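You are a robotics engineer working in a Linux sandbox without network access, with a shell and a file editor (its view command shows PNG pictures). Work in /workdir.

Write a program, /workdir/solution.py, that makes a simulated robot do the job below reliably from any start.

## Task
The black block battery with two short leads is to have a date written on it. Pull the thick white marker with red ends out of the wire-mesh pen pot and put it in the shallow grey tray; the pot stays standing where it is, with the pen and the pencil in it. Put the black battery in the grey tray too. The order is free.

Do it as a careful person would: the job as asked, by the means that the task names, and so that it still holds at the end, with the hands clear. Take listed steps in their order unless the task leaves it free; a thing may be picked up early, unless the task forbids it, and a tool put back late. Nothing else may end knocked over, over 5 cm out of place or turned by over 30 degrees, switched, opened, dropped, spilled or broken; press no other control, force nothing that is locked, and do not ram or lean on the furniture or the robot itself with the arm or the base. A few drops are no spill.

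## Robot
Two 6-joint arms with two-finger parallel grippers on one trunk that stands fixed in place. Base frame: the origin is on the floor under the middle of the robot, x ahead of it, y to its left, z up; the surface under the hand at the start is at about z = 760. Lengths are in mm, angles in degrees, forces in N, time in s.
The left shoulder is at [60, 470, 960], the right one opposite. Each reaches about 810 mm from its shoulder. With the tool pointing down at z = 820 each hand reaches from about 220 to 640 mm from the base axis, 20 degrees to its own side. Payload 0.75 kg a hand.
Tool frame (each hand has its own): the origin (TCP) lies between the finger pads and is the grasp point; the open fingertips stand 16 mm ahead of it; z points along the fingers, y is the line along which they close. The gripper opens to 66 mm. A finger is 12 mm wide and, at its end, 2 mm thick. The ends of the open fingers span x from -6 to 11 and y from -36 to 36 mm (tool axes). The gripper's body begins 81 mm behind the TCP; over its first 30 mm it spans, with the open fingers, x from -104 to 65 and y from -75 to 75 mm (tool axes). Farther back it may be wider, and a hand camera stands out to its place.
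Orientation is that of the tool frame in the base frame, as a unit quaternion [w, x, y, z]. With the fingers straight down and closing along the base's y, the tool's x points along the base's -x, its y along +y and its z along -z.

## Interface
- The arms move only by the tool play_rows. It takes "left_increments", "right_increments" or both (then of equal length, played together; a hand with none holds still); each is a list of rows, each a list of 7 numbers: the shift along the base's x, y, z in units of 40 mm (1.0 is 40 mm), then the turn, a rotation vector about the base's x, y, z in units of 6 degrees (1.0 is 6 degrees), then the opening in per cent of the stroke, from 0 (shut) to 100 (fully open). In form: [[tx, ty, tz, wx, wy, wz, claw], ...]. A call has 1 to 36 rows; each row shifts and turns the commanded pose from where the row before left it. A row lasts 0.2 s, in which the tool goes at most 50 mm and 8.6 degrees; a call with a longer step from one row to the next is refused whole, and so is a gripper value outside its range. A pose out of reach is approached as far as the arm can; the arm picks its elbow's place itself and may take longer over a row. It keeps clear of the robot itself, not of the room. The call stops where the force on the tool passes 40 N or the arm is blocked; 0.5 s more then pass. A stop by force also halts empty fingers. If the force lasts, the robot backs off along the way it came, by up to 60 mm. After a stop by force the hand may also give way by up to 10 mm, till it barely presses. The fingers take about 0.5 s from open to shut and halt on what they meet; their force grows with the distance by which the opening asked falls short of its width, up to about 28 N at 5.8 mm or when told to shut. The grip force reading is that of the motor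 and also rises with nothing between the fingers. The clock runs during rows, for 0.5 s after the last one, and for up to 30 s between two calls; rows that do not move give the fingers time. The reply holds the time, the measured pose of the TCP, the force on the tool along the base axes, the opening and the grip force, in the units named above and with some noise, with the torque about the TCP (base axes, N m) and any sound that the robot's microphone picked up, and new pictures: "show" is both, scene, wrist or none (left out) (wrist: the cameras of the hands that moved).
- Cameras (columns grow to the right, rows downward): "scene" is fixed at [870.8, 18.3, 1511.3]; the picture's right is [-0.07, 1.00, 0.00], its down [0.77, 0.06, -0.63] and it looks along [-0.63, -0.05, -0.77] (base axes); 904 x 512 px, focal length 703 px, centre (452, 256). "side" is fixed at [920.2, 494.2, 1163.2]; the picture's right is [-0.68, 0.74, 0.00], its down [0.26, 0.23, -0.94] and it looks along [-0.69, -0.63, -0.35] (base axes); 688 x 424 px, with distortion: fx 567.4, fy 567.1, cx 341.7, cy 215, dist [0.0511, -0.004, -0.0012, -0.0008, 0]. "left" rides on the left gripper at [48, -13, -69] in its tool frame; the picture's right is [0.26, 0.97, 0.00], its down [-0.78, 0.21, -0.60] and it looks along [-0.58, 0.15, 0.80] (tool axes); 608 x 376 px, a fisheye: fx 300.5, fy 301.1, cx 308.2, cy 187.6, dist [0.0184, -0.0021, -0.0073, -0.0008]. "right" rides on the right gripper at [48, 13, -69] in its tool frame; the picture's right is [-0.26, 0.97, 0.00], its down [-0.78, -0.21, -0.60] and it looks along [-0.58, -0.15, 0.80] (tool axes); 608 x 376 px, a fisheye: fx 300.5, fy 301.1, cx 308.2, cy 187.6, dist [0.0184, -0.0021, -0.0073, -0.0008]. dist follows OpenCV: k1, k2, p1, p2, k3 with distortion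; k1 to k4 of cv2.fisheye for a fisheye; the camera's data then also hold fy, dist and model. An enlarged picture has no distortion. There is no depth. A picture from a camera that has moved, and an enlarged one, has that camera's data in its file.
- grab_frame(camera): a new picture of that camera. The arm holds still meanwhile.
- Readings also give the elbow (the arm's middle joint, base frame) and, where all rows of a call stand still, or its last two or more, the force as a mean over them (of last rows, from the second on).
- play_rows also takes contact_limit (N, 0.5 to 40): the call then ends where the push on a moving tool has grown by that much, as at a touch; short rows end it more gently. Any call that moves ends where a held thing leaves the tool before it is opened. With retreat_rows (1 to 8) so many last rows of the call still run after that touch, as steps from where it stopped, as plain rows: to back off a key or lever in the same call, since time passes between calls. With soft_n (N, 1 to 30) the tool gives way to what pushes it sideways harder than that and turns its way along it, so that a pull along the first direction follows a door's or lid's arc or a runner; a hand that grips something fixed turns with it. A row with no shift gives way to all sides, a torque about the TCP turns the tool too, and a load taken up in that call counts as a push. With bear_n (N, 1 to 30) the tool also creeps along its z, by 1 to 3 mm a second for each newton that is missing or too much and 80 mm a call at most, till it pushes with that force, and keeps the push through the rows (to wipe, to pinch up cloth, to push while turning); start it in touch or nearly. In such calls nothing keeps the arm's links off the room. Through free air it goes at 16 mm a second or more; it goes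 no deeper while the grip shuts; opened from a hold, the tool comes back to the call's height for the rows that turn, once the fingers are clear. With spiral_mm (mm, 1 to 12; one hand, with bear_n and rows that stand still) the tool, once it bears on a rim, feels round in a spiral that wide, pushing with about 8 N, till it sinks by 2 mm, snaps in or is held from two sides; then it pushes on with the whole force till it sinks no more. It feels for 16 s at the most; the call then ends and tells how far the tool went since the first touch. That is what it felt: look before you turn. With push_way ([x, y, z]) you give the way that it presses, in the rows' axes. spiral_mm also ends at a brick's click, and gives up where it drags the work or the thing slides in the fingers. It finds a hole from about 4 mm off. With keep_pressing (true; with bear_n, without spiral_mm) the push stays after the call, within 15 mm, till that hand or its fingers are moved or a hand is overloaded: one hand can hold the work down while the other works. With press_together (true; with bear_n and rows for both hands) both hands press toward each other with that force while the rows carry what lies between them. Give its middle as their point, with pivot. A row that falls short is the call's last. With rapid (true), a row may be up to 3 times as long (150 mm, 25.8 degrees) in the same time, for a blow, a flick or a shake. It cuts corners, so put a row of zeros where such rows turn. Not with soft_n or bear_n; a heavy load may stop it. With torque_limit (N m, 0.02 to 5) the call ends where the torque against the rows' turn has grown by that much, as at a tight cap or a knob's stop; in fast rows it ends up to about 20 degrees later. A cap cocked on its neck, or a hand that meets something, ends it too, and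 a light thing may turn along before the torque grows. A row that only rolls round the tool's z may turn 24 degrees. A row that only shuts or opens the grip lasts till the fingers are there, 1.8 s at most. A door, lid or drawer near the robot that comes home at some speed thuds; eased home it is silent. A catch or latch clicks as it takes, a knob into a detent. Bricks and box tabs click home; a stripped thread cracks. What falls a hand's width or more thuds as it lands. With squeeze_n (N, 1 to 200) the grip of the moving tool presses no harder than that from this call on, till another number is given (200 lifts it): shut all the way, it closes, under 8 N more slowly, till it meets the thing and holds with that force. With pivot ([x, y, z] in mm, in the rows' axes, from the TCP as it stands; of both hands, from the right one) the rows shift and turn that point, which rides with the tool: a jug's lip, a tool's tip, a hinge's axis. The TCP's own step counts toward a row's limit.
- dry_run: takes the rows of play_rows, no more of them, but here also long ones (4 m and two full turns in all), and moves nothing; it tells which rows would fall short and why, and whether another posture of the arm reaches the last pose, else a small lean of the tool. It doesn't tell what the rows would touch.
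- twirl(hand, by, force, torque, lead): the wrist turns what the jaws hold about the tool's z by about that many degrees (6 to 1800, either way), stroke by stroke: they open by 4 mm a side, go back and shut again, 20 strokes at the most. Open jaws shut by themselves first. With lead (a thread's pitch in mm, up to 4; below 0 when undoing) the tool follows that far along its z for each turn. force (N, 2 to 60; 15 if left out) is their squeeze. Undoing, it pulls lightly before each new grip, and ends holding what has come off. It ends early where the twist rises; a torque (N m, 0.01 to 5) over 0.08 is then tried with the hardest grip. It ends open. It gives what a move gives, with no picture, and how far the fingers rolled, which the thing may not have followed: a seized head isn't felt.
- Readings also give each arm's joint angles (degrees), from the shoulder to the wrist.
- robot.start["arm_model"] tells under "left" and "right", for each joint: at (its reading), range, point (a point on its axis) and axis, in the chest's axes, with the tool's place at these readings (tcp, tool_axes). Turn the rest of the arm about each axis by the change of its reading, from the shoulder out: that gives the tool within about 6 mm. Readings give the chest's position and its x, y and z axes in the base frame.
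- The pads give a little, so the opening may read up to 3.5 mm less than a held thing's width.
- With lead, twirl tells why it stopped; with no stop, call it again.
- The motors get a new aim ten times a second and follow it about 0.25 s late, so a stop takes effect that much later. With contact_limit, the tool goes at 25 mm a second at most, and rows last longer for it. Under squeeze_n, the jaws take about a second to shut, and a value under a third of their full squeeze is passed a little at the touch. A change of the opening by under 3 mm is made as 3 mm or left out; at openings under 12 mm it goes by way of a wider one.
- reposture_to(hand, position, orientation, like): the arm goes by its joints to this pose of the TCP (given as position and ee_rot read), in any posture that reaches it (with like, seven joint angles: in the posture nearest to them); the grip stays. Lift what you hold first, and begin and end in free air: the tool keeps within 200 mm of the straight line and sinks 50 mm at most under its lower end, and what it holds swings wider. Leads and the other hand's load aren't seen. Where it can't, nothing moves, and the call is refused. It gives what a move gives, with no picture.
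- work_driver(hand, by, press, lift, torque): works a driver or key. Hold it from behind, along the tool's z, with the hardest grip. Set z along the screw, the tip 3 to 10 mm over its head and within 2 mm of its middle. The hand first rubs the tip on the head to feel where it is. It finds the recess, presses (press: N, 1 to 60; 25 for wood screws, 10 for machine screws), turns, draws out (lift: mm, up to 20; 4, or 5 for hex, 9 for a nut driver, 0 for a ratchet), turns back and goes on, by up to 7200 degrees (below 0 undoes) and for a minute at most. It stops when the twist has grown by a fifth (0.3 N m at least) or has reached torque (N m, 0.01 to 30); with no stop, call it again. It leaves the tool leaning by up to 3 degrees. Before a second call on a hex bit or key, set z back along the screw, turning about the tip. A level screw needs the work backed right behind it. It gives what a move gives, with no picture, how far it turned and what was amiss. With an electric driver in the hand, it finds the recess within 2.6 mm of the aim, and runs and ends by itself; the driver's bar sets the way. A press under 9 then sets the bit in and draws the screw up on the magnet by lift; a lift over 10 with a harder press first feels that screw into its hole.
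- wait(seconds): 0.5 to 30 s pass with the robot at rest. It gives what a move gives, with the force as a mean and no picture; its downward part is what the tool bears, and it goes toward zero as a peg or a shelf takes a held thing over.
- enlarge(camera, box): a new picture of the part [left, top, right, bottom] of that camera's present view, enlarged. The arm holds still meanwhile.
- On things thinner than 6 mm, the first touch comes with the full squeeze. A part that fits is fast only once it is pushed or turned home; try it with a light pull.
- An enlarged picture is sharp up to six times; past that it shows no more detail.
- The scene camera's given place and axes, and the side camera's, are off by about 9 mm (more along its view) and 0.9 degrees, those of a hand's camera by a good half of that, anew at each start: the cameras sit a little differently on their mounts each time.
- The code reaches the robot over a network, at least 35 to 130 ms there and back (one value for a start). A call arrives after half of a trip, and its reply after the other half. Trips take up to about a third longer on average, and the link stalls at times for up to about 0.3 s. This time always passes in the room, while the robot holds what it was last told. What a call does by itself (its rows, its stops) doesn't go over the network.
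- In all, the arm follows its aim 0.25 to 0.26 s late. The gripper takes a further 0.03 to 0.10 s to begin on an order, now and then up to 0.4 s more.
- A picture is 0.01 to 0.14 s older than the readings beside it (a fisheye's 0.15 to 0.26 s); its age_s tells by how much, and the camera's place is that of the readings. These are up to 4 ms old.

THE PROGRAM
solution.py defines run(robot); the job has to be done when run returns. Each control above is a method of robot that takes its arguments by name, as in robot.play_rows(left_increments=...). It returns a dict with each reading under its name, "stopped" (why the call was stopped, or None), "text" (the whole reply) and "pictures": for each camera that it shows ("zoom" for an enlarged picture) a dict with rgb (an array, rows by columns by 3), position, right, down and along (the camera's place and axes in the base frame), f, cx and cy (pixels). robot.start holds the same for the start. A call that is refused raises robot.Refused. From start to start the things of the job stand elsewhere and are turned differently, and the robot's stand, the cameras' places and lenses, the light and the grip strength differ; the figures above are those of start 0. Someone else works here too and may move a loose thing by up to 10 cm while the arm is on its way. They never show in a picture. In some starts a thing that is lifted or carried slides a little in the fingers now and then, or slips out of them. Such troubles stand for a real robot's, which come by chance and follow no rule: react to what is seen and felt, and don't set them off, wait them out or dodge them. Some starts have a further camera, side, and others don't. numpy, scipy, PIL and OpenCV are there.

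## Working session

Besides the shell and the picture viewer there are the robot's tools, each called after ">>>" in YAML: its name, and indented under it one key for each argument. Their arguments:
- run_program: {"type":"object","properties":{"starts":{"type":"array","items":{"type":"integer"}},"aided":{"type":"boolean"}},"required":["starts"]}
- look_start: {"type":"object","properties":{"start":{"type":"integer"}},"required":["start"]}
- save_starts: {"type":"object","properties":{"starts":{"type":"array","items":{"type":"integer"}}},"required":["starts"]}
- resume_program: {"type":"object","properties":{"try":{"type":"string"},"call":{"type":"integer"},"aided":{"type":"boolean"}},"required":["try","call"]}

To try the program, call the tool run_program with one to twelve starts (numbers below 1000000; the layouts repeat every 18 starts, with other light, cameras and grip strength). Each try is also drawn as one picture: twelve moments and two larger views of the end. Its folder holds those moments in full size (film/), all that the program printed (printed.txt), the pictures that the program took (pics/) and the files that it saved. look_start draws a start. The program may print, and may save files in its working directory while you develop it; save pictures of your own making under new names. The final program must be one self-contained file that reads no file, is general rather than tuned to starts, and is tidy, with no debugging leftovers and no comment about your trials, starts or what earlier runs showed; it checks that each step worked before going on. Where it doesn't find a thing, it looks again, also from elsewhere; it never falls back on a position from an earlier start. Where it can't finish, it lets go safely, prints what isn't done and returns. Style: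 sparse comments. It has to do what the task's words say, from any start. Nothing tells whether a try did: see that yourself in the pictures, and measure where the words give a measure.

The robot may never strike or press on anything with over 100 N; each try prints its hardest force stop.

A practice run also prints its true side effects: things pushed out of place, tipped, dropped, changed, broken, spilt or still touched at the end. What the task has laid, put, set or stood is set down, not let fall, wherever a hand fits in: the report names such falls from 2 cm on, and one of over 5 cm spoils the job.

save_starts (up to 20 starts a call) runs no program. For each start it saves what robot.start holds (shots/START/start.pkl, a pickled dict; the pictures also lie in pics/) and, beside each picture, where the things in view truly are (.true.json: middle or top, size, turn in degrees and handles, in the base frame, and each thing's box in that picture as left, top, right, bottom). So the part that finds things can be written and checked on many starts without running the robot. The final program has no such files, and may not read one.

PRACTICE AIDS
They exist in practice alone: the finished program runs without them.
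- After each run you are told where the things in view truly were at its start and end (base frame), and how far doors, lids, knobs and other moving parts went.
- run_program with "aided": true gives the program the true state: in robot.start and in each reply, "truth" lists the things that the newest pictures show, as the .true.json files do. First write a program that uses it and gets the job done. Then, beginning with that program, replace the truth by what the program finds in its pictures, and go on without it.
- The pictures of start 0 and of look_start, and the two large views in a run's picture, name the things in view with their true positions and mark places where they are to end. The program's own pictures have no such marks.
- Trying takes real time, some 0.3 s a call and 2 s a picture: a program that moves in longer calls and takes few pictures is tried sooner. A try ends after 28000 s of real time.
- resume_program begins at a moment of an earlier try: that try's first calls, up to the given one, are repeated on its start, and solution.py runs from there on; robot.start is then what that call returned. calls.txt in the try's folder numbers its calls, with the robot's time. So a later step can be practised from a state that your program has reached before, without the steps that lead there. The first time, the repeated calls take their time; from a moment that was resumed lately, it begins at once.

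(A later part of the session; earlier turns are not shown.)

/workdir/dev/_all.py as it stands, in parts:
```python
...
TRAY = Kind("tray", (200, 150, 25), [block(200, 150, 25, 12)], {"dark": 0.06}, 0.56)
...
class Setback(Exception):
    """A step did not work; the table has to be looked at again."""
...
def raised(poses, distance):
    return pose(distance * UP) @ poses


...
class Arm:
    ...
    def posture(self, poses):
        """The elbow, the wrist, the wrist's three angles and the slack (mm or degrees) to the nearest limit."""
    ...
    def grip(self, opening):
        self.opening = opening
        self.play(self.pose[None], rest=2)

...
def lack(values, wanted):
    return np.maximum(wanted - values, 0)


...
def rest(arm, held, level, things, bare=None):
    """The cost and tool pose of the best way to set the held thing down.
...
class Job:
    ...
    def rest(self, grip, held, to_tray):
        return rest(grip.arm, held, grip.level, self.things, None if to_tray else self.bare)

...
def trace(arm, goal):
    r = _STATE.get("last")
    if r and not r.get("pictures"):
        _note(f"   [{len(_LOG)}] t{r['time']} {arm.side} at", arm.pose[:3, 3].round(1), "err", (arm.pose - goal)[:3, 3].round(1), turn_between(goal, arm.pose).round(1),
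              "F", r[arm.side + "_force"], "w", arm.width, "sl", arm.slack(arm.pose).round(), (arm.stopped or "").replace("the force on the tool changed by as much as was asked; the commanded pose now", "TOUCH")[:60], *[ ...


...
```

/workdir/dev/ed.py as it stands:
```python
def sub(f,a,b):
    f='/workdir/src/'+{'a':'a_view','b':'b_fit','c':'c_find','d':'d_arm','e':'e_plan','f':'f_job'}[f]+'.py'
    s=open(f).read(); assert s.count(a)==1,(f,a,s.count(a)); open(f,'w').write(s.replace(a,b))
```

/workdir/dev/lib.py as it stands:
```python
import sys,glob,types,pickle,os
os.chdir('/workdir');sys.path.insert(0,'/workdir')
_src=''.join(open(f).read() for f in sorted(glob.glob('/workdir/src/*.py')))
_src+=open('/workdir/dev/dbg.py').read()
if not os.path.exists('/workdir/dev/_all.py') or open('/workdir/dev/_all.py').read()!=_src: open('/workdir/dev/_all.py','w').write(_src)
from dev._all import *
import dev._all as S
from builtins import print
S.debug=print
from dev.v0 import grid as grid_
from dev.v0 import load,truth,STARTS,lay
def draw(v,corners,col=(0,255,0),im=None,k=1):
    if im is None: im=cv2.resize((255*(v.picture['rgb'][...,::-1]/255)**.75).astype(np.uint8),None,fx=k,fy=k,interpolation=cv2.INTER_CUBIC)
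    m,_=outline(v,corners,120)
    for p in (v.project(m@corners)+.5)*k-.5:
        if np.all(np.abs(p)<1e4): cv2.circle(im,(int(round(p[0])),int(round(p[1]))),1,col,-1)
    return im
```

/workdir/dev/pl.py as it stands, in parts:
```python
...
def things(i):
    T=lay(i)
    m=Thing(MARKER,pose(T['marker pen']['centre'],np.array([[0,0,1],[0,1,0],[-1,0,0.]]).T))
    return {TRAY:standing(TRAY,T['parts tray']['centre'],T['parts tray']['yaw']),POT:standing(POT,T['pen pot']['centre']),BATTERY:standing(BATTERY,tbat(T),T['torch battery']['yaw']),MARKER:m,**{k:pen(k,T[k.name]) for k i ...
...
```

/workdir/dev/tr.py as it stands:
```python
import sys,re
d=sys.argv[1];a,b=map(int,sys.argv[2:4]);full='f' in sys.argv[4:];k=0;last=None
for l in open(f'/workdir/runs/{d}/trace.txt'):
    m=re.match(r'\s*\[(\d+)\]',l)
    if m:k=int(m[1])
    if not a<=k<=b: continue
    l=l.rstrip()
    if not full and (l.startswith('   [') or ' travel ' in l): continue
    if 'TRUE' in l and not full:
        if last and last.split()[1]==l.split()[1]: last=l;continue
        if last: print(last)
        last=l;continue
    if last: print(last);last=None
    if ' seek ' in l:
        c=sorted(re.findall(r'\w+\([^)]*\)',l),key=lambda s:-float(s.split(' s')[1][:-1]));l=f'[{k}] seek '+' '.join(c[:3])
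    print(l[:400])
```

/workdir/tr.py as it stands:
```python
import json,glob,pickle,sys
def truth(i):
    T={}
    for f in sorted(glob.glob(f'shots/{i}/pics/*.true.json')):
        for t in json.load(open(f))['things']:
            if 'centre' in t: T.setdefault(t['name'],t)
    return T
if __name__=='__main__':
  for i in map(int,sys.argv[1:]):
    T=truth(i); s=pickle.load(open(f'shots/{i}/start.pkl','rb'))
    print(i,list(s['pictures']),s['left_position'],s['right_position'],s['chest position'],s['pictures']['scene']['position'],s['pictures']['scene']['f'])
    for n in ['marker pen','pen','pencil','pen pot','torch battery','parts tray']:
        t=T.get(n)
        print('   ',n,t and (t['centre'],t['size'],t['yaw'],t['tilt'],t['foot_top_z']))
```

```bash
cd /workdir && cat dev/tq.py dev/sh.py dev/sm.sh; cd runs; grep -v "^   \[" 020_start226/trace.txt | cut -c1-260
```

```text
import sys,re,subprocess
o=subprocess.run(['python','/workdir/dev/tr.py',*sys.argv[1:4]],capture_output=True,text=True).stdout
for l in o.splitlines():
    if ' mount ' in l: continue
    if ' seen ' in l: l=' '.join([re.match(r'\[\d+\] seen \w+',l)[0]]+[x for x in re.findall(r'\w+\([^)]*\)',l) if re.match(sys.argv[4] if len(sys.argv)>4 else 'marker',x)])
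    print(re.sub(r' +',' ',l)[:170])
from rl import *
d=sys.argv[1];L=runlog(d);ims=[]
for k in map(int,sys.argv[3:]):
    p=pic(d,L,k);im=p['rgb'][...,::-1];s=min(376/im.shape[0],608/im.shape[1]);im=cv2.resize(im,None,fx=s,fy=s,interpolation=cv2.INTER_AREA);o=np.zeros((376,608,3),np.uint8);o[:im.shape[0],:im.shape[1]]=im[:376,:608];o=np.uint8(255*(o/255)**.8);cv2.putText(o,str(k),(5,20),0,.7,(0,255,0),2);ims.append(o)
n=int(sys.argv[2])
while len(ims)%n: ims.append(ims[0]*0)
cv2.imwrite('v/sh.png',np.vstack([np.hstack(ims[i:i+n]) for i in range(0,len(ims),n)]))
#!/bin/bash
# summary of a batch
for d in /workdir/runs/$1_start*; do echo "== $(basename $d)"; grep "!!\|touch\|above\|width\|plan " $d/trace.txt | sed -E 's/ z \[.*//; s/ +/ /g' | tr '\n' ';' | cut -c1-${2:-900}; echo; done
      TRUE marker pen [522.  16. 831.] yaw 17.0 tilt 90
      TRUE torch battery [ 445. -150.  770.] yaw -88.0 tilt 0
      TRUE parts tray [449. 204. 772.] yaw -122.0 tilt 0
      TRUE pen pot [520.   0. 809.] yaw -90.0 tilt 0
[0] travel left [346. 234. 999.] [ 301.  535. 1030.] 305.0 ([[324.0, 385.0, 1014.0]], 0)
[1] travel right [ 283.  -65. 1060.] [ 301. -535. 1030.] 471.0 ([[292.0, -300.0, 1045.0]], 0)
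[5] seen scene pen(529,-54,835 yaw-79 el84 s0.77) pencil(557,-40,849 yaw-32 el82 s0.72) marker(533,-11,832 yaw24 el90 s0.72) pot(529,-24,809 yaw-4 el-0 s0.77) tray(460,173,772 yaw58 el-0 s0.89) battery(445,-163,770 yaw92 el0 s0.85)
[5] plan right cost 5 52 relay [ 445. -168.  780.] z [-0.01  0.28 -0.96] y [1.   0.03 0.  ]
[5] travel right [ 296. -533. 1037.] [ 446. -184.  890.] 408.0 ([[371.0, -359.0, 963.0]], 0)
[7] mount right [-3.4 -6.1 -0.5] 0.66
[7] seek battery(427,-151,763 yaw94 el-0 s0.96)
[7] plan right cost 2 48 relay [ 427. -155.  780.] z [-0.01  0.14 -0.99] y [1.   0.07 0.  ]
[10] track battery(434,-150,777 yaw94 el-1 s0.84) [7.  0.8 7.2] [-1.   0.4  0.1]
[10] miss [ 2.2  4.2 34.3]
[13] track battery(436,-150,768 yaw94 el-1 s0.79) [ 2.5 -0.  -2.3] [-0.5 -5.7  0.1]
[13] miss [-2.1  1.3  1.6]
[15] touch 0.1 rise 1.8
[16] width 21.0
      TRUE torch battery [ 437. -154.  791.] yaw -88.0 tilt 2
      TRUE torch battery [ 445. -148.  815.] yaw -88.0 tilt 1
[18] travel right [ 436. -150.  821.] [371.  11. 827.] 447.0 ([[323.0, -70.0, 824.0]], -360)
      TRUE torch battery [334. -61. 831.] yaw 54.0 tilt 17
      TRUE torch battery [368.  12. 839.] yaw -170.0 tilt 2
      TRUE torch battery [357.  10. 806.] yaw -169.0 tilt 4
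      TRUE torch battery [359.   9. 809.] yaw -170.0 tilt 5
[23] goal [371.  11. 777.] [371.  11. 770.] z [ 0.14  0.03 -0.99] 32.0
      TRUE torch battery [362.  12. 814.] yaw -170.0 tilt 6
      TRUE torch battery [363.  15. 811.] yaw -170.0 tilt 6
      TRUE torch battery [364.  13. 808.] yaw -170.0 tilt 6
      TRUE torch battery [364.  14. 770.] yaw -170.0 tilt 6
[28] above -0.1
      TRUE torch battery [363.  12. 770.] yaw -170.0 tilt 5
[31] travel right [370.   8. 859.] [ 301. -405. 1030.] 452.0 ([[336.0, -199.0, 944.0]], 0)
[35] seen scene pen(529,-54,835 yaw-79 el84 s0.74) pencil(557,-40,849 yaw-32 el82 s0.73) marker(533,-11,832 yaw40 el90 s0.72) pot(529,-24,809 yaw-2 el-0 s0.77) tray(460,173,772 yaw58 el-0 s0.88) battery(381,-4,770 yaw10 el0 s1.22)
[35] plan left cost 7 16 tray [380.  -4. 782.] z [ 0.4   0.07 -0.91] y [-0.18  0.98  0.  ]
[35] travel left [ 300.  532. 1030.] [323. -15. 876.] 569.0 ([[312.0, 259.0, 953.0]], 0)
[37] mount left [ 5.5  3.1 -1.4] 0.65
[37] seek battery(385,-246,775 yaw136 el-0 s0.32) battery(386,27,776 yaw4 el0 s0.93) battery(385,-246,774 yaw136 el-0 s0.32) battery(399,181,772 yaw121 el-0 s0.10) battery(485,109,769 yaw148 el0 s0.09)
[37] plan left cost 7 16 tray [384.  26. 782.] z [ 0.41  0.03 -0.91] y [-0.07  1.    0.  ]
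[42] track battery(376,26,768 yaw4 el-3 s0.97) [-9.2 -0.5 -2.4] [3.  3.1 0.1]
[42] miss [ 9.8 -1.3 36.7]
[45] track battery(374,23,769 yaw4 el-2 s0.97) [-2.1 -3.  -0.9] [ 3.4  2.  -0.5]
[45] miss [ 2.3 -3.9 -2.2]
[47] touch -0.6 rise -2.5
[48] width 21.3
      TRUE torch battery [358.  19. 788.] yaw -169.0 tilt 1
      TRUE torch battery [362.  12. 814.] yaw -169.0 tilt 2
[50] travel left [376.  25. 822.] [491. 211. 833.] 512.0 ([[376.0, 25.0, 833.0], [491.0, 211.0, 833.0]], 0)
      TRUE torch battery [480. 197. 839.] yaw 177.0 tilt 5
      TRUE torch battery [482. 203. 835.] yaw 177.0 tilt 4
[53] tray tray(451,218,768 yaw50 el3 s0.82) [-2.1 18.  -5. ] [ 3.1 -0.2 -8. ]
[53] goal [490. 223. 783.] [488. 224. 775.] z [ 0.39 -0.13 -0.91] 18.0
      TRUE torch battery [476. 214. 820.] yaw 169.0 tilt 5
      TRUE torch battery [481. 218. 810.] yaw 170.0 tilt 5
      TRUE torch battery [477. 219. 797.] yaw 169.0 tilt 4
      TRUE torch battery [480. 217. 776.] yaw 169.0 tilt 4
[58] above 2.5
      TRUE torch battery [477. 218. 775.] yaw 169.0 tilt 3
[61] travel left [486. 224. 873.] [ 301.  535. 1030.] 394.0 ([[394.0, 380.0, 951.0]], 0)
[65] seen scene pen(529,-54,835 yaw-79 el84 s0.76) pencil(557,-40,849 yaw-32 el82 s0.73) marker(533,-11,832 yaw28 el90 s0.72) pot(529,-24,809 yaw-7 el-0 s0.78) tray(460,173,772 yaw58 el-0 s0.89) battery(494,199,770 yaw170 el0 s1.12)
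[65] plan left cost 28 58 tray [532.  -4. 877.] z [ 0.16 -0.89 -0.44] y [-0.98 -0.17  0.  ]
[65] travel left [ 307.  530. 1044.] [516.  87. 938.] 502.0 ([[412.0, 308.0, 991.0]], 0)
[67] seek marker(610,21,875 yaw46 el90 s0.29) marker(531,-35,854 yaw-26 el90 s0.14) marker(595,33,843 yaw38 el90 s0.00) marker(507,10,823 yaw63 el90 s0.97) marker(512,56,799 yaw45 el90 s0.19)
[67] plan left cost 29 56 tray [506.  16. 876.] z [ 0.16 -0.89 -0.44] y [-0.98 -0.17  0.  ]
[71] track marker(506,4,836 yaw111 el90 s1.00) [-1.4 -5.9  4.5] [ 0. -0.  0.]
[71] miss [ 5.3  3.6 42. ]
[73] track marker(509,4,833 yaw115 el90 s0.98) [ 3.1 -0.1  1.5] [-0. -0. -0.]
[73] miss [ 3.  -1.4 -1.4]
      TRUE marker pen [517.  16. 832.] yaw -174.0 tilt 88
[74] width 15.7
      TRUE marker pen [513.  15. 832.] yaw 167.0 tilt 87
      TRUE pen pot [517.   0. 809.] yaw -89.0 tilt 0
      TRUE marker pen [516.  11. 853.] yaw -177.0 tilt 88
      TRUE marker pen [516.  10. 877.] yaw -175.0 tilt 88
      TRUE marker pen [514.  10. 905.] yaw -155.0 tilt 88
      TRUE marker pen [516.  11. 929.] yaw -152.0 tilt 88
      TRUE marker pen [517.   9. 956.] yaw -144.0 tilt 88
[80] travel left [509.   5. 993.] [399. 163. 834.] 1391.0 ([[614.0, 244.0, 974.0]], 0)
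      TRUE marker pen [405. 198. 851.] yaw 68.0 tilt 93
INJECT 12 9 1 3
      TRUE marker pen [405. 199. 774.] yaw 69.0 tilt 90
[82] !! Trying again: the marker has slipped out of the fingers
[85] travel left [396. 165. 945.] [ 301.  535. 1030.] 391.0 ([[349.0, 350.0, 988.0]], 0)
[90] seen scene pen(531,-53,835 yaw-70 el84 s0.78) pencil(554,-40,849 yaw-32 el82 s0.75) pot(526,-24,809 yaw-2 el-0 s0.73) tray(460,173,772 yaw58 el-0 s0.91) battery(494,199,770 yaw170 el-0 s1.12) marker(415,173,768 yaw-109 el2 s0.81)
[90] plan left cost 34 55 tray [408. 146. 784.] z [-0.13  0.04 -0.99] y [-0.94  0.31  0.14]
[90] travel left [ 303.  532. 1047.] [413. 112. 893.] 460.0 ([[358.0, 322.0, 970.0]], 0)
[92] seek marker(381,131,769 yaw-111 el1 s0.11) marker(420,213,779 yaw-116 el-4 s0.96)
[92] !! Trying again: the marker is not where it was seen
[92] travel left [413. 115. 894.] [ 301.  535. 1030.] 455.0 ([[357.0, 325.0, 962.0]], 0)
[97] seen scene pen(531,-53,835 yaw-70 el84 s0.78) pencil(554,-40,849 yaw-32 el82 s0.74) pot(526,-24,809 yaw-0 el-0 s0.73) tray(460,173,772 yaw58 el-0 s0.91) battery(494,199,770 yaw169 el-0 s1.12) marker(415,173,768 yaw-109 el2 s0.81)
[97] plan left cost 34 55 tray [408. 146. 784.] z [-0.13  0.04 -0.99] y [-0.94  0.31  0.14]
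[97] travel left [ 302.  531. 1028.] [413. 112. 893.] 454.0 ([[357.0, 322.0, 960.0]], 0)
[99] seek marker(382,130,768 yaw-107 el1 s0.09) marker(420,212,780 yaw-116 el-4 s0.96) marker(753,623,778 yaw-94 el-9 s0.00)
[99] plan left cost 42 59 tray [410. 187. 790.] z [-0.25  0.12 -0.96] y [-0.86  0.42  0.28]
[102] track marker(412,209,774 yaw-116 el-2 s0.97) [-8.5 -3.6  0.2] [-2.4  1.2  0.1]
[102] miss [ 7.8  5.7 41.2]
[104] track marker(411,206,773 yaw-116 el-2 s0.96) [-1.  -3.2 -0.7] [-2.4  1.3 -0.6]
[104] miss [ 5.6 -1.7  1.4]
[106] touch 1.4 rise 0.4
      TRUE marker pen [402. 200. 774.] yaw 70.0 tilt 102
      TRUE torch battery [474. 219. 774.] yaw 169.0 tilt 0
      TRUE parts tray [446. 204. 772.] yaw -122.0 tilt 0
[107] width 15.4
      TRUE marker pen [395. 205. 796.] yaw 70.0 tilt 100
      TRUE marker pen [403. 200. 820.] yaw 70.0 tilt 102
[109] travel left [403. 184. 828.] [430. 197. 834.] 346.0 ([[403.0, 184.0, 834.0], [430.0, 197.0, 834.0]], 0)
      TRUE marker pen [431. 211. 833.] yaw 77.0 tilt 103
[111] held 0.95 [1.2 0.7 2. ] [ 0.6  2.7 -0.6]
[111] tray tray(449,216,769 yaw56 el1 s0.69) [-5.8 10.1 -3.8] [ 0.6 -0.9 -2.6]
[111] goal [425. 209. 785.] [430. 229. 774.] z [-0.28  0.08 -0.96] 73.0
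      TRUE marker pen [427. 225. 822.] yaw 74.0 tilt 103
      TRUE marker pen [425. 224. 821.] yaw 73.0 tilt 102
      TRUE marker pen [424. 225. 817.] yaw 73.0 tilt 102
      TRUE marker pen [424. 225. 800.] yaw 73.0 tilt 101
      TRUE marker pen [425. 224. 774.] yaw 74.0 tilt 102
[117] above 0.6
      TRUE marker pen [422. 226. 775.] yaw 73.0 tilt 101
      TRUE marker pen [420. 226. 774.] yaw 73.0 tilt 108
[120] travel left [420. 210. 876.] [ 301.  535. 1030.] 379.0 ([[361.0, 372.0, 953.0]], 0)
[125] seen scene pen(531,-53,835 yaw-70 el84 s0.78) pencil(554,-40,849 yaw-32 el82 s0.75) pot(526,-24,809 yaw-1 el-0 s0.75) tray(457,174,772 yaw58 el-0 s0.91) battery(492,199,770 yaw169 el-0 s1.24) marker(430,199,768 yaw-105 el2 s1.11)
[125] !! Both lie in the tray.
```

```bash
cd /workdir/runs; sed -n '/^\[80\]/,/^\[85\]/p;/^\[117\]/,/^\[120\]/p' 020_start226/trace.txt | cut -c1-230; ls 020_start226; cat 020_start226/printed.txt; sed -n '80,84p;116,122p' 020_start226/calls.txt | cut -c1-200
```

```text
[80] travel left [509.   5. 993.] [399. 163. 834.] 1391.0 ([[614.0, 244.0, 974.0]], 0)
      TRUE marker pen [405. 198. 851.] yaw 68.0 tilt 93
   [81] t167.1 left at [397.3 162.4 870.1] err [-2.  -0.2 36.1] [-2.7  1.2 -2.5] F [0.3, 1.6, 2.7] w 15.7 sl 51.0 
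INJECT 12 9 1 3
      TRUE marker pen [405. 199. 774.] yaw 69.0 tilt 90
   [82] t169.9 left at [397.  165.2 852.1] err [-2.3  2.6 18.1] [-0.7  0.8 -1.2] F [-3.0, 5.1, 3.1] w 0.0 sl 48.0 
[82] !! Trying again: the marker has slipped out of the fingers
   [83] t170.9 left at [394.9 167.5 855. ] err [ -2.1   2.3 -11.1] [0.9 0.9 0. ] F [-5.3, 6.7, -4.9] w 0.0 sl 49.0 
   [84] t172.2 left at [394.6 167.1 855.2] err [-0.3 -0.4  0.2] [-0.1  0.1  0.2] F [-2.7, 1.8, -4.3] w 16.0 sl 49.0 
   [85] t174.4 left at [396.5 164.7 945.3] err [ 1.9 -2.4 -9.9] [ 0.9  0.6 -0.2] F [0.7, -0.9, -9.0] w 16.0 sl 54.0 
[85] travel left [396. 165. 945.] [ 301.  535. 1030.] 391.0 ([[349.0, 350.0, 988.0]], 0)
[117] above 0.6
      TRUE marker pen [422. 226. 775.] yaw 73.0 tilt 101
   [118] t239.1 left at [421.7 209.9 787.1] err [ -3.9   2.2 -12.6] [ 0.7  1.  -0.2] F [-3.5, 1.8, -3.7] w 15.4 sl 73.0 
      TRUE marker pen [420. 226. 774.] yaw 73.0 tilt 108
   [119] t240.5 left at [421.6 210.4 787.5] err [-0.1  0.5  0.4] [ 0.1  0.2 -0. ] F [-3.9, 2.4, -3.1] w 31.4 sl 73.0 
   [120] t242.7 left at [420.3 209.8 876.2] err [ -1.3  -0.6 -11.3] [ 0.6  1.4 -0.1] F [-0.5, 1.6, -9.4] w 31.4 sl 66.0 
[120] travel left [420. 210. 876.] [ 301.  535. 1030.] 379.0 ([[361.0, 372.0, 953.0]], 0)
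calls.txt
film
film.png
log.pkl
pics
printed.txt
solution.py
trace.txt
[82] Trying again: the marker has slipped out of the fingers
[92] Trying again: the marker is not where it was seen
[125] Both lie in the tray.
80 162.2 s play_rows
81 167.1 s play_rows
82 169.9 s play_rows
83 170.9 s play_rows
84 172.2 s play_rows
116 234.5 s play_rows
117 238.1 s play_rows
118 239.1 s play_rows
119 240.5 s play_rows
120 242.7 s play_rows
121 246.4 s play_rows
122 246.5 s grab_frame
```

```bash
cd /workdir/runs; for d in 018_* 019_* 020_*; do echo "== $d"; grep -A3 INJECT $d/trace.txt | grep -v "^   \[" | cut -c1-120;  grep "TRUE parts tray" $d/trace.txt | tail -1; done
```

```text
== 018_start212
INJECT 0 892.5
      TRUE marker pen [ 436. -100.  830.] yaw 151.0 tilt 79
[51] !! Trying again: the marker has slipped out of the fingers
      TRUE parts tray [403. 139. 772.] yaw -50.0 tilt 0
== 018_start213
INJECT 1 951.1
      TRUE marker pen [419. -89. 831.] yaw 15.0 tilt 90
[57] !! Trying again: the marker has slipped out of the fingers
      TRUE parts tray [387. 177. 772.] yaw -49.0 tilt 0
== 018_start214
INJECT 1 963.2
      TRUE marker pen [529.  14. 831.] yaw 17.0 tilt 90
[73] !! Trying again: the marker has slipped out of the fingers
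      TRUE parts tray [406. 203. 772.] yaw -132.0 tilt 0
== 018_start215
INJECT 1 959.6
      TRUE marker pen [474. -39. 831.] yaw 18.0 tilt 90
[49] !! Trying again: the marker has slipped out of the fingers
      TRUE parts tray [431. 163. 772.] yaw -115.0 tilt 0
== 018_start216
INJECT 3 998.9
      TRUE marker pen [326. 386. 768.] yaw 50.0 tilt 162
[87] !! Trying again: the marker has slipped out of the fingers
      TRUE parts tray [439. 168. 772.] yaw 7.0 tilt 0
== 018_start217
INJECT 3 998.9
      TRUE marker pen [480. 251. 784.] yaw -16.0 tilt 56
[78] !! Trying again: the marker has slipped out of the fingers
      TRUE parts tray [455. 220. 772.] yaw -100.0 tilt 0
== 018_start218
INJECT 2 992.1
      TRUE marker pen [589.  34. 768.] yaw -177.0 tilt 36
      TRUE parts tray [388. 120. 772.] yaw -102.0 tilt 0
== 018_start219
INJECT 2 994.5
      TRUE marker pen [477.  48. 770.] yaw -135.0 tilt 72
[76] !! Trying again: the marker has slipped out of the fingers
      TRUE parts tray [381. 162. 772.] yaw -24.0 tilt 0
== 019_start212
INJECT 0 895.9
      TRUE marker pen [423. -88. 832.] yaw 96.0 tilt 90
[45] !! Trying again: the marker has slipped out of the fingers
      TRUE parts tray [402. 132. 772.] yaw -49.0 tilt 0
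== 019_start216
INJECT 3 998.4
      TRUE marker pen [416. 194. 772.] yaw -176.0 tilt 145
      TRUE torch battery [421. 148. 774.] yaw 89.0 tilt 0
      TRUE parts tray [439. 168. 772.] yaw 7.0 tilt 0
== 019_start217
INJECT 3 1000.4
      TRUE marker pen [563. 331. 769.] yaw 128.0 tilt 18
[89] !! Trying again: the marker has slipped out of the fingers
      TRUE parts tray [451. 217. 772.] yaw -99.0 tilt 0
== 019_start218
INJECT 2 995.9
      TRUE marker pen [620.  38. 773.] yaw 171.0 tilt 43
      TRUE parts tray [389. 119. 772.] yaw -101.0 tilt 0
== 019_start220
INJECT 2 1007.2
      TRUE marker pen [394. -41. 768.] yaw 162.0 tilt 145
[45] !! Trying again: the marker has slipped out of the fingers
      TRUE parts tray [387. 141. 772.] yaw 168.0 tilt 0
== 019_start221
INJECT 0 898.6
      TRUE marker pen [423. -90. 833.] yaw 34.0 tilt 91
      TRUE marker pen [421. -88. 856.] yaw 49.0 tilt 91
      TRUE parts tray [330.  81. 772.] yaw 173.0 tilt 0
== 019_start222
INJECT 2 998.7
      TRUE marker pen [423. -70. 770.] yaw 152.0 tilt 90
[73] !! Trying again: the marker has slipped out of the fingers
      TRUE parts tray [387. 215. 772.] yaw -58.0 tilt 0
== 019_start223
INJECT 2 1010.4
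      TRUE marker pen [-200.  359.    8.] yaw -14.0 tilt 162
[105] !! Trying again: the marker has slipped out of the fingers
      TRUE parts tray [434. 201. 772.] yaw 176.0 tilt 0
== 020_start222
INJECT 12 4 3 4
      TRUE marker pen [451.   2. 830.] yaw 26.0 tilt 109
[72] !! Trying again: the marker has slipped out of the fingers
      TRUE parts tray [387. 219. 772.] yaw -59.0 tilt 0
== 020_start224
INJECT 12 7 8 17
      TRUE marker pen [508.  70. 781.] yaw 167.0 tilt 139
[84] !! Trying again: the marker has slipped out of the fingers
      TRUE parts tray [392. 169. 772.] yaw 136.0 tilt 0
== 020_start225
INJECT 19 5 18 26
      TRUE torch battery [511. 479. 770.] yaw 154.0 tilt 0
      TRUE parts tray [272. 757. 772.] yaw 97.0 tilt 0
== 020_start226
INJECT 12 9 1 3
      TRUE marker pen [405. 199. 774.] yaw 69.0 tilt 90
[82] !! Trying again: the marker has slipped out of the fingers
      TRUE parts tray [446. 204. 772.] yaw -122.0 tilt 0
== 020_start227
INJECT 19 11 1 3
      TRUE torch battery [287. -35. 770.] yaw -29.0 tilt 0
[23] !! Trying again: the battery has slipped out of the fingers
      TRUE parts tray [373. 154. 772.] yaw 171.0 tilt 0
== 020_start228
INJECT 19 8 12 19
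      TRUE torch battery [402. 231. 774.] yaw -109.0 tilt 180
[54] !! Trying again: the battery has slipped out of the fingers
      TRUE parts tray [423. 189. 772.] yaw -93.0 tilt 0
== 020_start229
INJECT 19 10 2 2
      TRUE torch battery [330.  93. 774.] yaw -144.0 tilt 0
[21] !! Trying again: the battery has slipped out of the fingers
      TRUE parts tray [314. 154. 772.] yaw 123.0 tilt 0
== 020_start230
INJECT 12 8 17 30
      TRUE marker pen [532. 150. 785.] yaw 43.0 tilt 146
[49] !! Trying again: the marker has slipped out of the fingers
      TRUE parts tray [405. 132. 772.] yaw -50.0 tilt 0
== 020_start231
INJECT 19 6 5 29
      TRUE torch battery [ 355. -136.  770.] yaw 128.0 tilt 0
      TRUE marker pen [535.   5. 831.] yaw -66.0 tilt 90
      TRUE parts tray [387. 180. 772.] yaw -48.0 tilt 0
== 020_start232
INJECT 19 11 3 3
      TRUE torch battery [383.  26. 770.] yaw -116.0 tilt 0
[36] !! Trying again: the battery has slipped out of the fingers
      TRUE parts tray [406. 203. 772.] yaw -132.0 tilt 0
```

```bash
cd /workdir/runs; grep -v "^   \[" 020_start229/trace.txt | grep -v " seen \| mount " | cut -c1-200
```

```text
      TRUE marker pen [422. -33. 831.] yaw 17.0 tilt 90
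      TRUE torch battery [ 472. -151.  770.] yaw -115.0 tilt 0
      TRUE parts tray [326. 136. 772.] yaw 123.0 tilt 0
      TRUE pen pot [420. -50. 809.] yaw -90.0 tilt 0
[0] travel left [ 366.  203. 1048.] [ 302.  535. 1030.] 338.0 ([[334.0, 369.0, 1039.0]], 0)
[1] travel right [ 273.  -98. 1075.] [ 302. -535. 1030.] 440.0 ([[287.0, -316.0, 1053.0]], 0)
[5] plan right cost 21 39 tray [ 465. -138.  782.] z [ 0.17  0.37 -0.91] y [-0.91  0.41  0.  ]
[5] travel right [ 297. -534. 1034.] [ 441. -192.  876.] 403.0 ([[369.0, -363.0, 955.0]], 0)
[7] seek battery(467,-139,765 yaw68 el-0 s1.00) battery(581,72,773 yaw111 el-0 s0.21) battery(597,326,771 yaw56 el-0 s0.37) battery(652,613,771 yaw67 el0 s0.84) battery(408,-90,772 yaw152 el-0 s0.18) 
[7] plan right cost 22 35 tray [ 467. -141.  786.] z [ 0.03  0.42 -0.9 ] y [-0.92  0.37  0.14]
[10] track battery(465,-141,773 yaw68 el-4 s0.94) [-1.6 -1.9  3. ] [-4.1  1.2 -0. ]
[10] miss [ 0.1  2.3 38. ]
[12] track battery(464,-140,771 yaw68 el-5 s0.97) [-0.8  0.7  1.1] [-4.8  0.5 -0.4]
[12] miss [-0.7  0.5 -1.4]
[14] touch -1.7 rise 0.9
[15] width 21.2
      TRUE torch battery [ 467. -156.  790.] yaw -115.0 tilt 9
      TRUE torch battery [ 474. -151.  814.] yaw -115.0 tilt 7
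[17] travel right [ 468. -140.  826.] [321. 103. 837.] 1277.0 ([[234.0, -178.0, 891.0]], 0)
      TRUE torch battery [328.  91. 841.] yaw -144.0 tilt 5
      TRUE torch battery [321.  95. 829.] yaw -145.0 tilt 8
[20] tray tray(335,143,771 yaw125 el-1 s0.90) [11.3  2.2 -1.3] [-0.  -1.   1.6]
[20] goal [333. 105. 787.] [332. 106. 774.] z [ 0.23  0.36 -0.9 ] 32.0
INJECT 19 10 2 2
      TRUE torch battery [330.  93. 774.] yaw -144.0 tilt 0
[21] !! Trying again: the battery has slipped out of the fingers
[24] travel right [333. 103. 911.] [ 302. -405. 1030.] 524.0 ([[317.0, -71.0, 971.0]], 0)
[29] plan left cost 3 12 tray [327. 114. 779.] z [ 0.  0. -1.] y [-0.57  0.82  0.  ]
[29] travel left [ 302.  535. 1033.] [314. 105. 889.] 454.0 ([[308.0, 320.0, 961.0]], 0)
[31] seek battery(449,-116,776 yaw165 el0 s0.38) battery(322,97,780 yaw32 el0 s0.85) battery(720,336,771 yaw53 el-0 s0.70) battery(425,-70,770 yaw92 el-0 s0.00) battery(369,47,770 yaw14 el0 s0.02) bat
[31] plan left cost 3 12 tray [324.  98. 779.] z [ 0.  0. -1.] y [-0.53  0.85  0.  ]
[35] track battery(327,101,765 yaw32 el-1 s0.87) [ 4.8  4.5 -5.5] [-0.6  0.3 -0.2]
[35] miss [-5.4  1.4 44.8]
[37] track battery(328,103,770 yaw32 el-1 s0.89) [ 1.7  2.3 -0.4] [-1.7  0.5  0.3]
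[37] miss [-4.8 -0.2  0.3]
[39] touch 1.0 rise -3.8
      TRUE parts tray [320. 146. 772.] yaw 122.0 tilt 0
[40] width 20.9
      TRUE torch battery [325. 102. 795.] yaw -144.0 tilt 3
      TRUE parts tray [316. 151. 772.] yaw 122.0 tilt 0
      TRUE torch battery [332.  92. 818.] yaw -144.0 tilt 1
[42] travel left [329. 100. 820.] [323.  98. 831.] 209.0 ([[326.0, 99.0, 826.0]], 0)
      TRUE torch battery [328.  90. 828.] yaw -144.0 tilt 1
[44] tray tray(317,150,765 yaw118 el-1 s0.75) [-12.3  14.3  -7.8] [-1.9  1.6 -4.8]
[44] goal [307. 113. 781.] [309. 114. 774.] z [-0. -0. -1.] 72.0
      TRUE torch battery [311. 102. 817.] yaw -148.0 tilt 0
      TRUE torch battery [311. 101. 812.] yaw -149.0 tilt 1
      TRUE torch battery [310. 104. 799.] yaw -149.0 tilt 0
      TRUE torch battery [310. 102. 774.] yaw -149.0 tilt 0
[49] above 3.4
      TRUE torch battery [308. 106. 774.] yaw -149.0 tilt 1
      TRUE parts tray [314. 155. 772.] yaw 122.0 tilt 0
      TRUE torch battery [310. 104. 774.] yaw -148.0 tilt 0
      TRUE parts tray [316. 151. 772.] yaw 123.0 tilt 0
      TRUE torch battery [308. 106. 774.] yaw -150.0 tilt 0
[52] travel left [305. 116. 876.] [ 302.  535. 1030.] 447.0 ([[303.0, 325.0, 953.0]], 0)
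[56] plan left cost 31 63 tray [421. -25. 882.] z [ 0.16 -0.93 -0.34] y [-0.98 -0.17  0.  ]
[56] travel left [ 304.  528. 1046.] [404.  72. 934.] 481.0 ([[354.0, 300.0, 990.0]], 0)
[58] seek marker(433,-26,842 yaw62 el90 s1.00) marker(428,25,800 yaw-51 el90 s0.08)
[58] plan left cost 47 62 tray [432. -20. 883.] z [ 0.17 -0.96 -0.24] y [-0.98 -0.17  0.  ]
[61] track marker(432,-26,828 yaw104 el90 s1.00) [-0.9  0.3 -3.1] [-0. -0.  0.]
[61] miss [-2.5 -0.4 39.3]
[63] track marker(430,-27,831 yaw123 el90 s1.00) [-1.6 -1.1 -0.7] [-0. -0. -0.]
[63] miss [-1.8  2.2  1.7]
[64] width 15.5
      TRUE marker pen [418. -34. 832.] yaw 163.0 tilt 87
      TRUE pen pot [417. -49. 809.] yaw -89.0 tilt 0
      TRUE marker pen [420. -39. 852.] yaw -178.0 tilt 87
      TRUE marker pen [421. -41. 878.] yaw -166.0 tilt 87
      TRUE marker pen [420. -40. 903.] yaw 180.0 tilt 87
      TRUE marker pen [421. -39. 927.] yaw -179.0 tilt 87
      TRUE marker pen [422. -39. 951.] yaw 179.0 tilt 87
[70] travel left [ 432.  -25. 1007.] [312. 219. 834.] 1138.0 ([[532.0, 257.0, 921.0]], 0)
      TRUE marker pen [345. 184. 843.] yaw -52.0 tilt 103
      TRUE marker pen [350. 179. 832.] yaw -50.0 tilt 102
[73] held 1.0 [-0.5  0.1  2. ] [-0.7  2.   0.9]
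[73] tray tray(316,146,770 yaw120 el-1 s0.69) [ -8.1 -17.6  -3. ] [-1.  -0.6 -2.2]
[73] goal [305. 203. 784.] [336. 158. 774.] z [ 0.11 -0.18 -0.98] 22.0
      TRUE marker pen [340. 160. 819.] yaw -52.0 tilt 104
      TRUE marker pen [339. 161. 798.] yaw -53.0 tilt 104
      TRUE marker pen [339. 160. 778.] yaw -53.0 tilt 104
      TRUE marker pen [340. 159. 774.] yaw -53.0 tilt 105
[78] above -2.4
      TRUE marker pen [336. 164. 774.] yaw -53.0 tilt 106
      TRUE torch battery [306. 109. 774.] yaw -150.0 tilt 0
      TRUE parts tray [314. 154. 772.] yaw 123.0 tilt 0
[81] travel left [301. 207. 878.] [ 302.  535. 1030.] 362.0 ([[301.0, 371.0, 954.0]], 0)
[82] travel right [ 300. -406. 1034.] [ 310. -470. 1030.] 65.0 ([[305.0, -438.0, 1032.0]], 0)
[87] !! Both lie in the tray.
```

```bash
cd /workdir/dev && cp -r ../src ../src_020 && cat > e_.py <<'EOF'
from ed import sub
sub('d','''            trace(self, poses[-1])  # DEBUG
            if self.stopped:
                break
        if self.held and self.width < self.held.kind.size[2] / 2:
            name, self.held = self.held.kind.name, None
            raise Setback(f"the {name} has slipped out of the fingers")
''','''            trace(self, poses[-1])  # DEBUG
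            if self.held and self.width < self.held.kind.size[2] / 2:
                name, self.held = self.held.kind.name, None
                raise Setback(f"the {name} has slipped out of the fingers")
            if self.stopped:
                break
''')
sub('e','''def rest(arm, held, level, things, bare=None):''','''def rest(grip, held, things, bare=None):''')
sub('e','''    tray, kind = things[TRAY], held.kind
''','''    arm, tray, kind = grip.arm, things[TRAY], held.kind
''')
sub('e','''7.5)) @ level)''','''7.5)) @ grip.level)''')
sub('e','''    slack = np.minimum(arm.slack(poses), arm.slack(raised(poses, 60)))
    cost = 0.8 * lack(slack, 25) + np.where(slack > 3, 0, np.inf)
''','''    _, _, angles, slack = arm.posture(poses)
    slack = np.minimum(slack, arm.slack(raised(poses, 60)))
    cost = 0.8 * lack(slack, 25) + np.where(slack > 3, 0, np.inf)
    cost += 0.04 * np.maximum(np.abs(angles.T - arm.posture(grip.pose)[2]).max(1) - 60, 0)
''')
sub('f','''rest(grip.arm, held, grip.level, self.things,''','''rest(grip, held, self.things,''')
EOF
python e_.py && cd .. && cat dev/pl.py && grep -h " held " runs/020_*/trace.txt runs/019_*/trace.txt
```

```text
from lib import *
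import time
from e1 import tbat
class Fake:
    Refused=RuntimeError
    def __init__(s,i): s.start=load(i)
def pen(k,t):
    ax=turn(UP,t['yaw'])@np.array([np.cos(np.radians(t['tilt'])),0,np.sin(np.radians(t['tilt']))]);return stick(k,t['centre']-ax*k.size[0]/2,ax)
def things(i):
    T=lay(i)
    m=Thing(MARKER,pose(T['marker pen']['centre'],np.array([[0,0,1],[0,1,0],[-1,0,0.]]).T))
    return {TRAY:standing(TRAY,T['parts tray']['centre'],T['parts tray']['yaw']),POT:standing(POT,T['pen pot']['centre']),BATTERY:standing(BATTERY,tbat(T),T['torch battery']['yaw']),MARKER:m,**{k:pen(k,T[k.name]) for k in (PEN,PENCIL)}}
def bare(i):
    T=lay(i);c=np.array(T['pen pot']['centre'])*(1,1,0);P=grid(range(-152,60,16),range(-400,400,16),[0])@turn(UP,T['pen pot']['yaw']+90).T+c
    th=things(i);return P[(apart(P,c)>85)&(np.abs(apply(inv(th[TRAY].pose),P)[:,:2])>(145,120)).any(1)&(apart(P,th[BATTERY].centre)>60)]
if __name__=='__main__':
  for i in map(int,sys.argv[1:]):
    J=Job(Fake(i));J.things=things(i);J.bare=bare(i);print('---',i)
    for k in (BATTERY,BATTERY,BATTERY,MARKER):
        if J.stowed(k): continue
        t0=time.time();th=J.things[k];g,pl=J.plan(th);held=squeezed(th,g.pose)
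        c,goal=J.rest(g,held,pl);J.things[k]=Thing(k,goal@held.pose)
        print('     ',k.name,'gaps',g.arm.gaps(g.pose[None],obstacles_round(th,J.things),48).ravel().round(),'sl',g.arm.slack(g.pose).round(),'-> ',show(J.things[k]),'in',inside(J.things[TRAY],J.things[k].pose,k).round(),'sl',g.arm.slack(goal).round(),'gaps',g.arm.gaps(goal[None],obstacles(J.things,k),release_opening(k),held).ravel().round(),f'{time.time()-t0:.1f}s')
[97] held 0.99 [-1.4  0.5 -1.1] [-2.2 -0.4 -1.4]
[108] held 0.49 [ 1.   1.5 -0. ] [-0.4  1.1 -0.1]
[75] held 0.51 [-1.3 -2.3  2.5] [-0.3 -8.8  0.3]
[111] held 0.95 [1.2 0.7 2. ] [ 0.6  2.7 -0.6]
[74] held 0.0 [-0.9 -0.8  8.1] [0.  6.2 0.5]
[111] held 0.94 [0.  3.9 2.9] [-0.8  2.6 -2.2]
[73] held 1.0 [-0.5  0.1  2. ] [-0.7  2.   0.9]
[72] held 0.77 [ 1.3 -0.1 -0.5] [ 0.2 -2.5  0.1]
[72] held 0.36 [-1.4 -0.1  3. ] [ 0.1 -5.5 -0.3]
[92] held 0.98 [0.7 0.3 4. ] [ 5.2  2.8 -2.5]
```

```bash
cd /workdir && cat src/a_view.py src/b_fit.py
```

```text
"""Put the marker from the pen pot and the black battery into the grey tray."""
from contextlib import suppress
from dataclasses import dataclass, replace
from functools import cached_property, partial
from itertools import product

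import cv2
import numpy as np
from numpy.linalg import inv, norm
from scipy import ndimage
from scipy.linalg import block_diag
from scipy.spatial.transform import Rotation

TABLE = 760.0
AHEAD, LEFT, UP = np.eye(3)


def unit(v):
    return v / (norm(v, axis=-1, keepdims=True) + 1e-12)


def heading(degrees):
    a = np.radians(degrees)
    return np.stack([np.cos(a), np.sin(a), np.zeros_like(a)], -1)


def bearing_of(way):
    return np.degrees(np.arctan2(way[..., 1], way[..., 0]))


def turn(axis, degrees):
    return Rotation.from_rotvec(np.radians(degrees)[..., None] * axis).as_matrix()


def pose(centre=(0, 0, 0), axes=np.eye(3)):
    centre, axes = np.asarray(centre, float), np.asarray(axes, float)
    matrix = np.zeros(np.broadcast_shapes(centre.shape[:-1], axes.shape[:-2]) + (4, 4))
    matrix[..., :3, :3], matrix[..., :3, 3], matrix[..., 3, 3] = axes, centre, 1
    return matrix


def apply(poses, points):
    return points @ np.swapaxes(poses[..., :3, :3], -1, -2) + poses[..., None, :3, 3]


def grid(*ranges):
    return np.array(list(product(*ranges)), float)


def block(length, width, height, rounding=0.0):
    arc = heading(np.arange(0, 91, 30) if rounding else np.zeros(1)) * rounding
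    quarter = arc + [length / 2 - rounding, width / 2 - rounding, height / 2]
    return np.concatenate([quarter * signs for signs in product((-1, 1), repeat=3)])


def cylinder(radius, low, high):
    ring = heading(np.arange(0, 360, 12)) * radius
    return np.concatenate([ring + low * UP, ring + high * UP])


class View:
    """A picture with its camera; colours are taken relative to the table's white."""

    def __init__(self, picture, white=None, shift=0.0):
        self.picture = picture
        self.eye = np.array(picture["position"], float) + shift
        self.axes = np.array([picture[k] for k in ("right", "down", "along")], float)
        self.focal = np.array([picture["f"], picture.get("fy", picture["f"])])
        self.middle = np.array([picture["cx"], picture["cy"]]) - 0.5
        self.fisheye = picture.get("model") == "fisheye"
        rgb = cv2.GaussianBlur(picture["rgb"].astype(np.float32), (0, 0), 0.7)
        self.size = np.array(rgb.shape[1::-1])
        self.free = np.ones(rgb.shape[:2], bool)
        self.white = self.table_white(rgb) if white is None else white
        self.tone = rgb / self.white + np.float32(0.01)

    def table_white(self, rgb):
        spots = grid(range(200, 800, 10), range(-800, 800, 10), [TABLE])
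        pixels = self.project(spots)
        pixels = pixels[self.shows(pixels)].astype(int)
        colours = rgb[pixels[:, 1], pixels[:, 0]] if len(pixels) > 300 else rgb[::4, ::4].reshape(-1, 3)
        level = colours.sum(1)
        top = np.percentile(level, 90)
        return np.median(colours[(level >= 0.8 * top) & (level <= top)], 0) + 1

    def project(self, points):
        c = (points - self.eye) @ self.axes.T
        k = self.picture.get("dist")
        if self.fisheye:
            r = np.hypot(c[..., :1], c[..., 1:2]) + 1e-9
            angle = np.arctan2(r, c[..., 2:])
            flat = c[..., :2] / r * angle * np.polyval([*k[3::-1], 1], np.minimum(angle, 1.3) ** 2)
        else:
            flat = c[..., :2] / np.maximum(c[..., 2:], 1e-3)
            if k is not None:
                r2 = np.minimum((flat ** 2).sum(-1, keepdims=True), 1.5)
                flat = flat * np.polyval([k[4], k[1], k[0], 1], r2)
        return flat * self.focal + self.middle

    def ray(self, pixel):
        aim = np.array(pixel, float)
        for _ in range(8):
            flat = (aim - self.middle) / self.focal
            r = np.hypot(*flat)
            local = [*(flat * np.sinc(r / np.pi)), np.cos(r)] if self.fisheye else [*flat, 1]
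            ray = unit(local @ self.axes)
            aim += pixel - self.project(self.eye + 100 * ray)
        return ray

    def at_height(self, pixel, z):
        ray = self.ray(pixel)
        return self.eye + ray * (z - self.eye[2]) / min(ray[2], -1e-3)

    def shows(self, pixels, border=1):
        inside = np.clip(pixels, border, self.size - 1 - border)
        return (inside == pixels).all(-1) & self.free[inside[..., 1].astype(int), inside[..., 0].astype(int)]

    def area(self, corners):
        """The pixels that a convex body covers."""
        rim = self.project(outline(self, corners)[0] @ corners).clip(-5000, 5000)
        return cv2.fillPoly(np.zeros(self.free.shape, np.uint8), [rim.round().astype(np.int32)], 1) > 0

    def scale(self, point):
        """Pixels to the millimetre at a point."""
        d = point - self.eye
        return self.focal[0] / max(norm(d) if self.fisheye else d @ self.axes[2], 1.0)

    def read(self, image, pixels):
        return ndimage.map_coordinates(image, [pixels[..., 1], pixels[..., 0]], np.float32, order=1, mode="nearest")

    def sample(self, image, points):
        pixels = self.project(points)
        return self.read(image, pixels) * self.shows(pixels)

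    @cached_property
    def level(self):
        return self.tone.mean(2)

    @cached_property
    def dark(self):
        return -np.sqrt(self.level)

    @cached_property
    def bluish(self):
        soft = cv2.GaussianBlur(self.tone, (0, 0), 1.5)
        return np.log(soft[..., 2] / soft[..., 0])

    @cached_property
    def red(self):
        r, g, b = np.moveaxis(self.tone, 2, 0)
        return (r - np.maximum(g, b)) / (r + 0.05)

    @cached_property
    def red_light(self):
        return self.red * (self.tone[..., 0] + 0.05)

    @cached_property
    def yellow(self):
        r, g, b = np.moveaxis(self.tone, 2, 0)
        return (np.minimum(r, g) - b) / (g + 0.1)

    @cached_property
    def blue(self):
        r, g, b = np.moveaxis(self.tone, 2, 0)
        return (b - np.maximum(r, g)) / (b + 0.1)


def outline(view, corners, count=64):
    """Weights that turn corners into points along their outline: a closed loop's own, else the convex one."""
    rays = unit(corners - view.eye)
    ahead = unit(rays.mean(0))
    across = unit(np.cross(view.axes[1], ahead))
    flat = rays @ np.array([across, np.cross(ahead, across)]).T / (rays @ ahead).clip(0.05)[:, None]
    ring = cv2.convexHull(np.float32(flat * 1000), returnPoints=False)[:, 0]
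    ring = np.arange(len(corners)) if np.allclose(corners[0], corners[-1]) else np.append(ring, ring[0])
    run = np.append(0, np.cumsum(norm(np.diff(flat[ring], axis=0), axis=1)))
    along = np.interp((np.arange(count) + 0.5) / count * run[-1], run, np.arange(len(ring)))
    edge, part = along.astype(int), along[:, None] % 1
    pick = np.eye(len(corners))
    start, end = pick[ring[edge]], pick[ring[edge + 1]]
    return start + part * (end - start), end - start


def find_edges(view, image, points, tangents, reach):
    """Where the image drops most steeply along the outward normal of each point."""
    pixels = view.project(points)
    tangents = unit(view.project(points + 0.01 * tangents) - pixels)
    normals = np.stack([tangents[:, 1], -tangents[:, 0]], 1)
    steps = np.linspace(-reach, reach, 2 * int(np.clip(4 * reach, 8, 40)) + 1)
    line = pixels[:, None] + steps[:, None] * normals[:, None]
    span = max(1.5, reach / 12, 0.7 * view.scale(points.mean(0))) * normals[:, None]
    drop = sum(view.read(image, line + k * tangents[:, None] - span)
               - view.read(image, line + k * tangents[:, None] + span) for k in (-1, 0, 1)) / 3
    drop *= view.shows(line, 3)
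    best = (drop * (1 - 0.3 * (steps / reach) ** 2)).argmax(1)
    strength = drop[np.arange(len(best)), best] * (np.abs(steps[best]) < reach)
    return pixels + steps[best, None] * normals, normals, strength


def fit(view, image, parts, spread, reach, contrast, least_seen=1.0):
    """Fit the outlines of parts(change) to the image's edges.

    Gives the change and the share of the visible outline that lies on an edge.
    """
    spread = np.array(spread, float)
    step = np.zeros(len(spread))
    scale = view.scale(np.concatenate(parts(step)).mean(0))
    tight = max(2.0, 0.8 * scale)
    for span in np.geomspace(max(reach * scale, 1.5 * tight), 1.5 * tight, 6):
        bodies = parts(step * spread)
        mix, tangent = (block_diag(*m) for m in zip(*(outline(view, body) for body in bodies)))
        corners = np.concatenate(bodies)
        found, normals, strength = find_edges(view, image, mix @ corners, tangent @ corners, span)
        trust = np.clip(strength / contrast, 0, 1) ** 2

        def misfit(at):
            return ((view.project(mix @ np.concatenate(parts(at * spread))) - found) * normals).sum(1)

        miss = misfit(step)
        slope = np.stack([misfit(step + 1e-3 * d) - miss for d in np.eye(len(step))], 1) / 1e-3
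        change = np.zeros(len(step))
        for width in (span, span / 2, span / 4, span / 4):
            weight = trust / (1 + ((miss + slope @ change) / width) ** 2) ** 2 / (span / 2) ** 2
            normal = slope.T @ (slope * weight[:, None]) + np.eye(len(step))
            change = -np.linalg.solve(normal, slope.T @ (miss * weight) + step)
        step += change
    met = (trust * (np.abs(misfit(step)) < max(1.2, 0.7 * scale))).mean()
    seen = view.shows(view.project(mix @ corners), 3).mean()
    return step * spread, float(min(met / max(seen, least_seen), 1))
```

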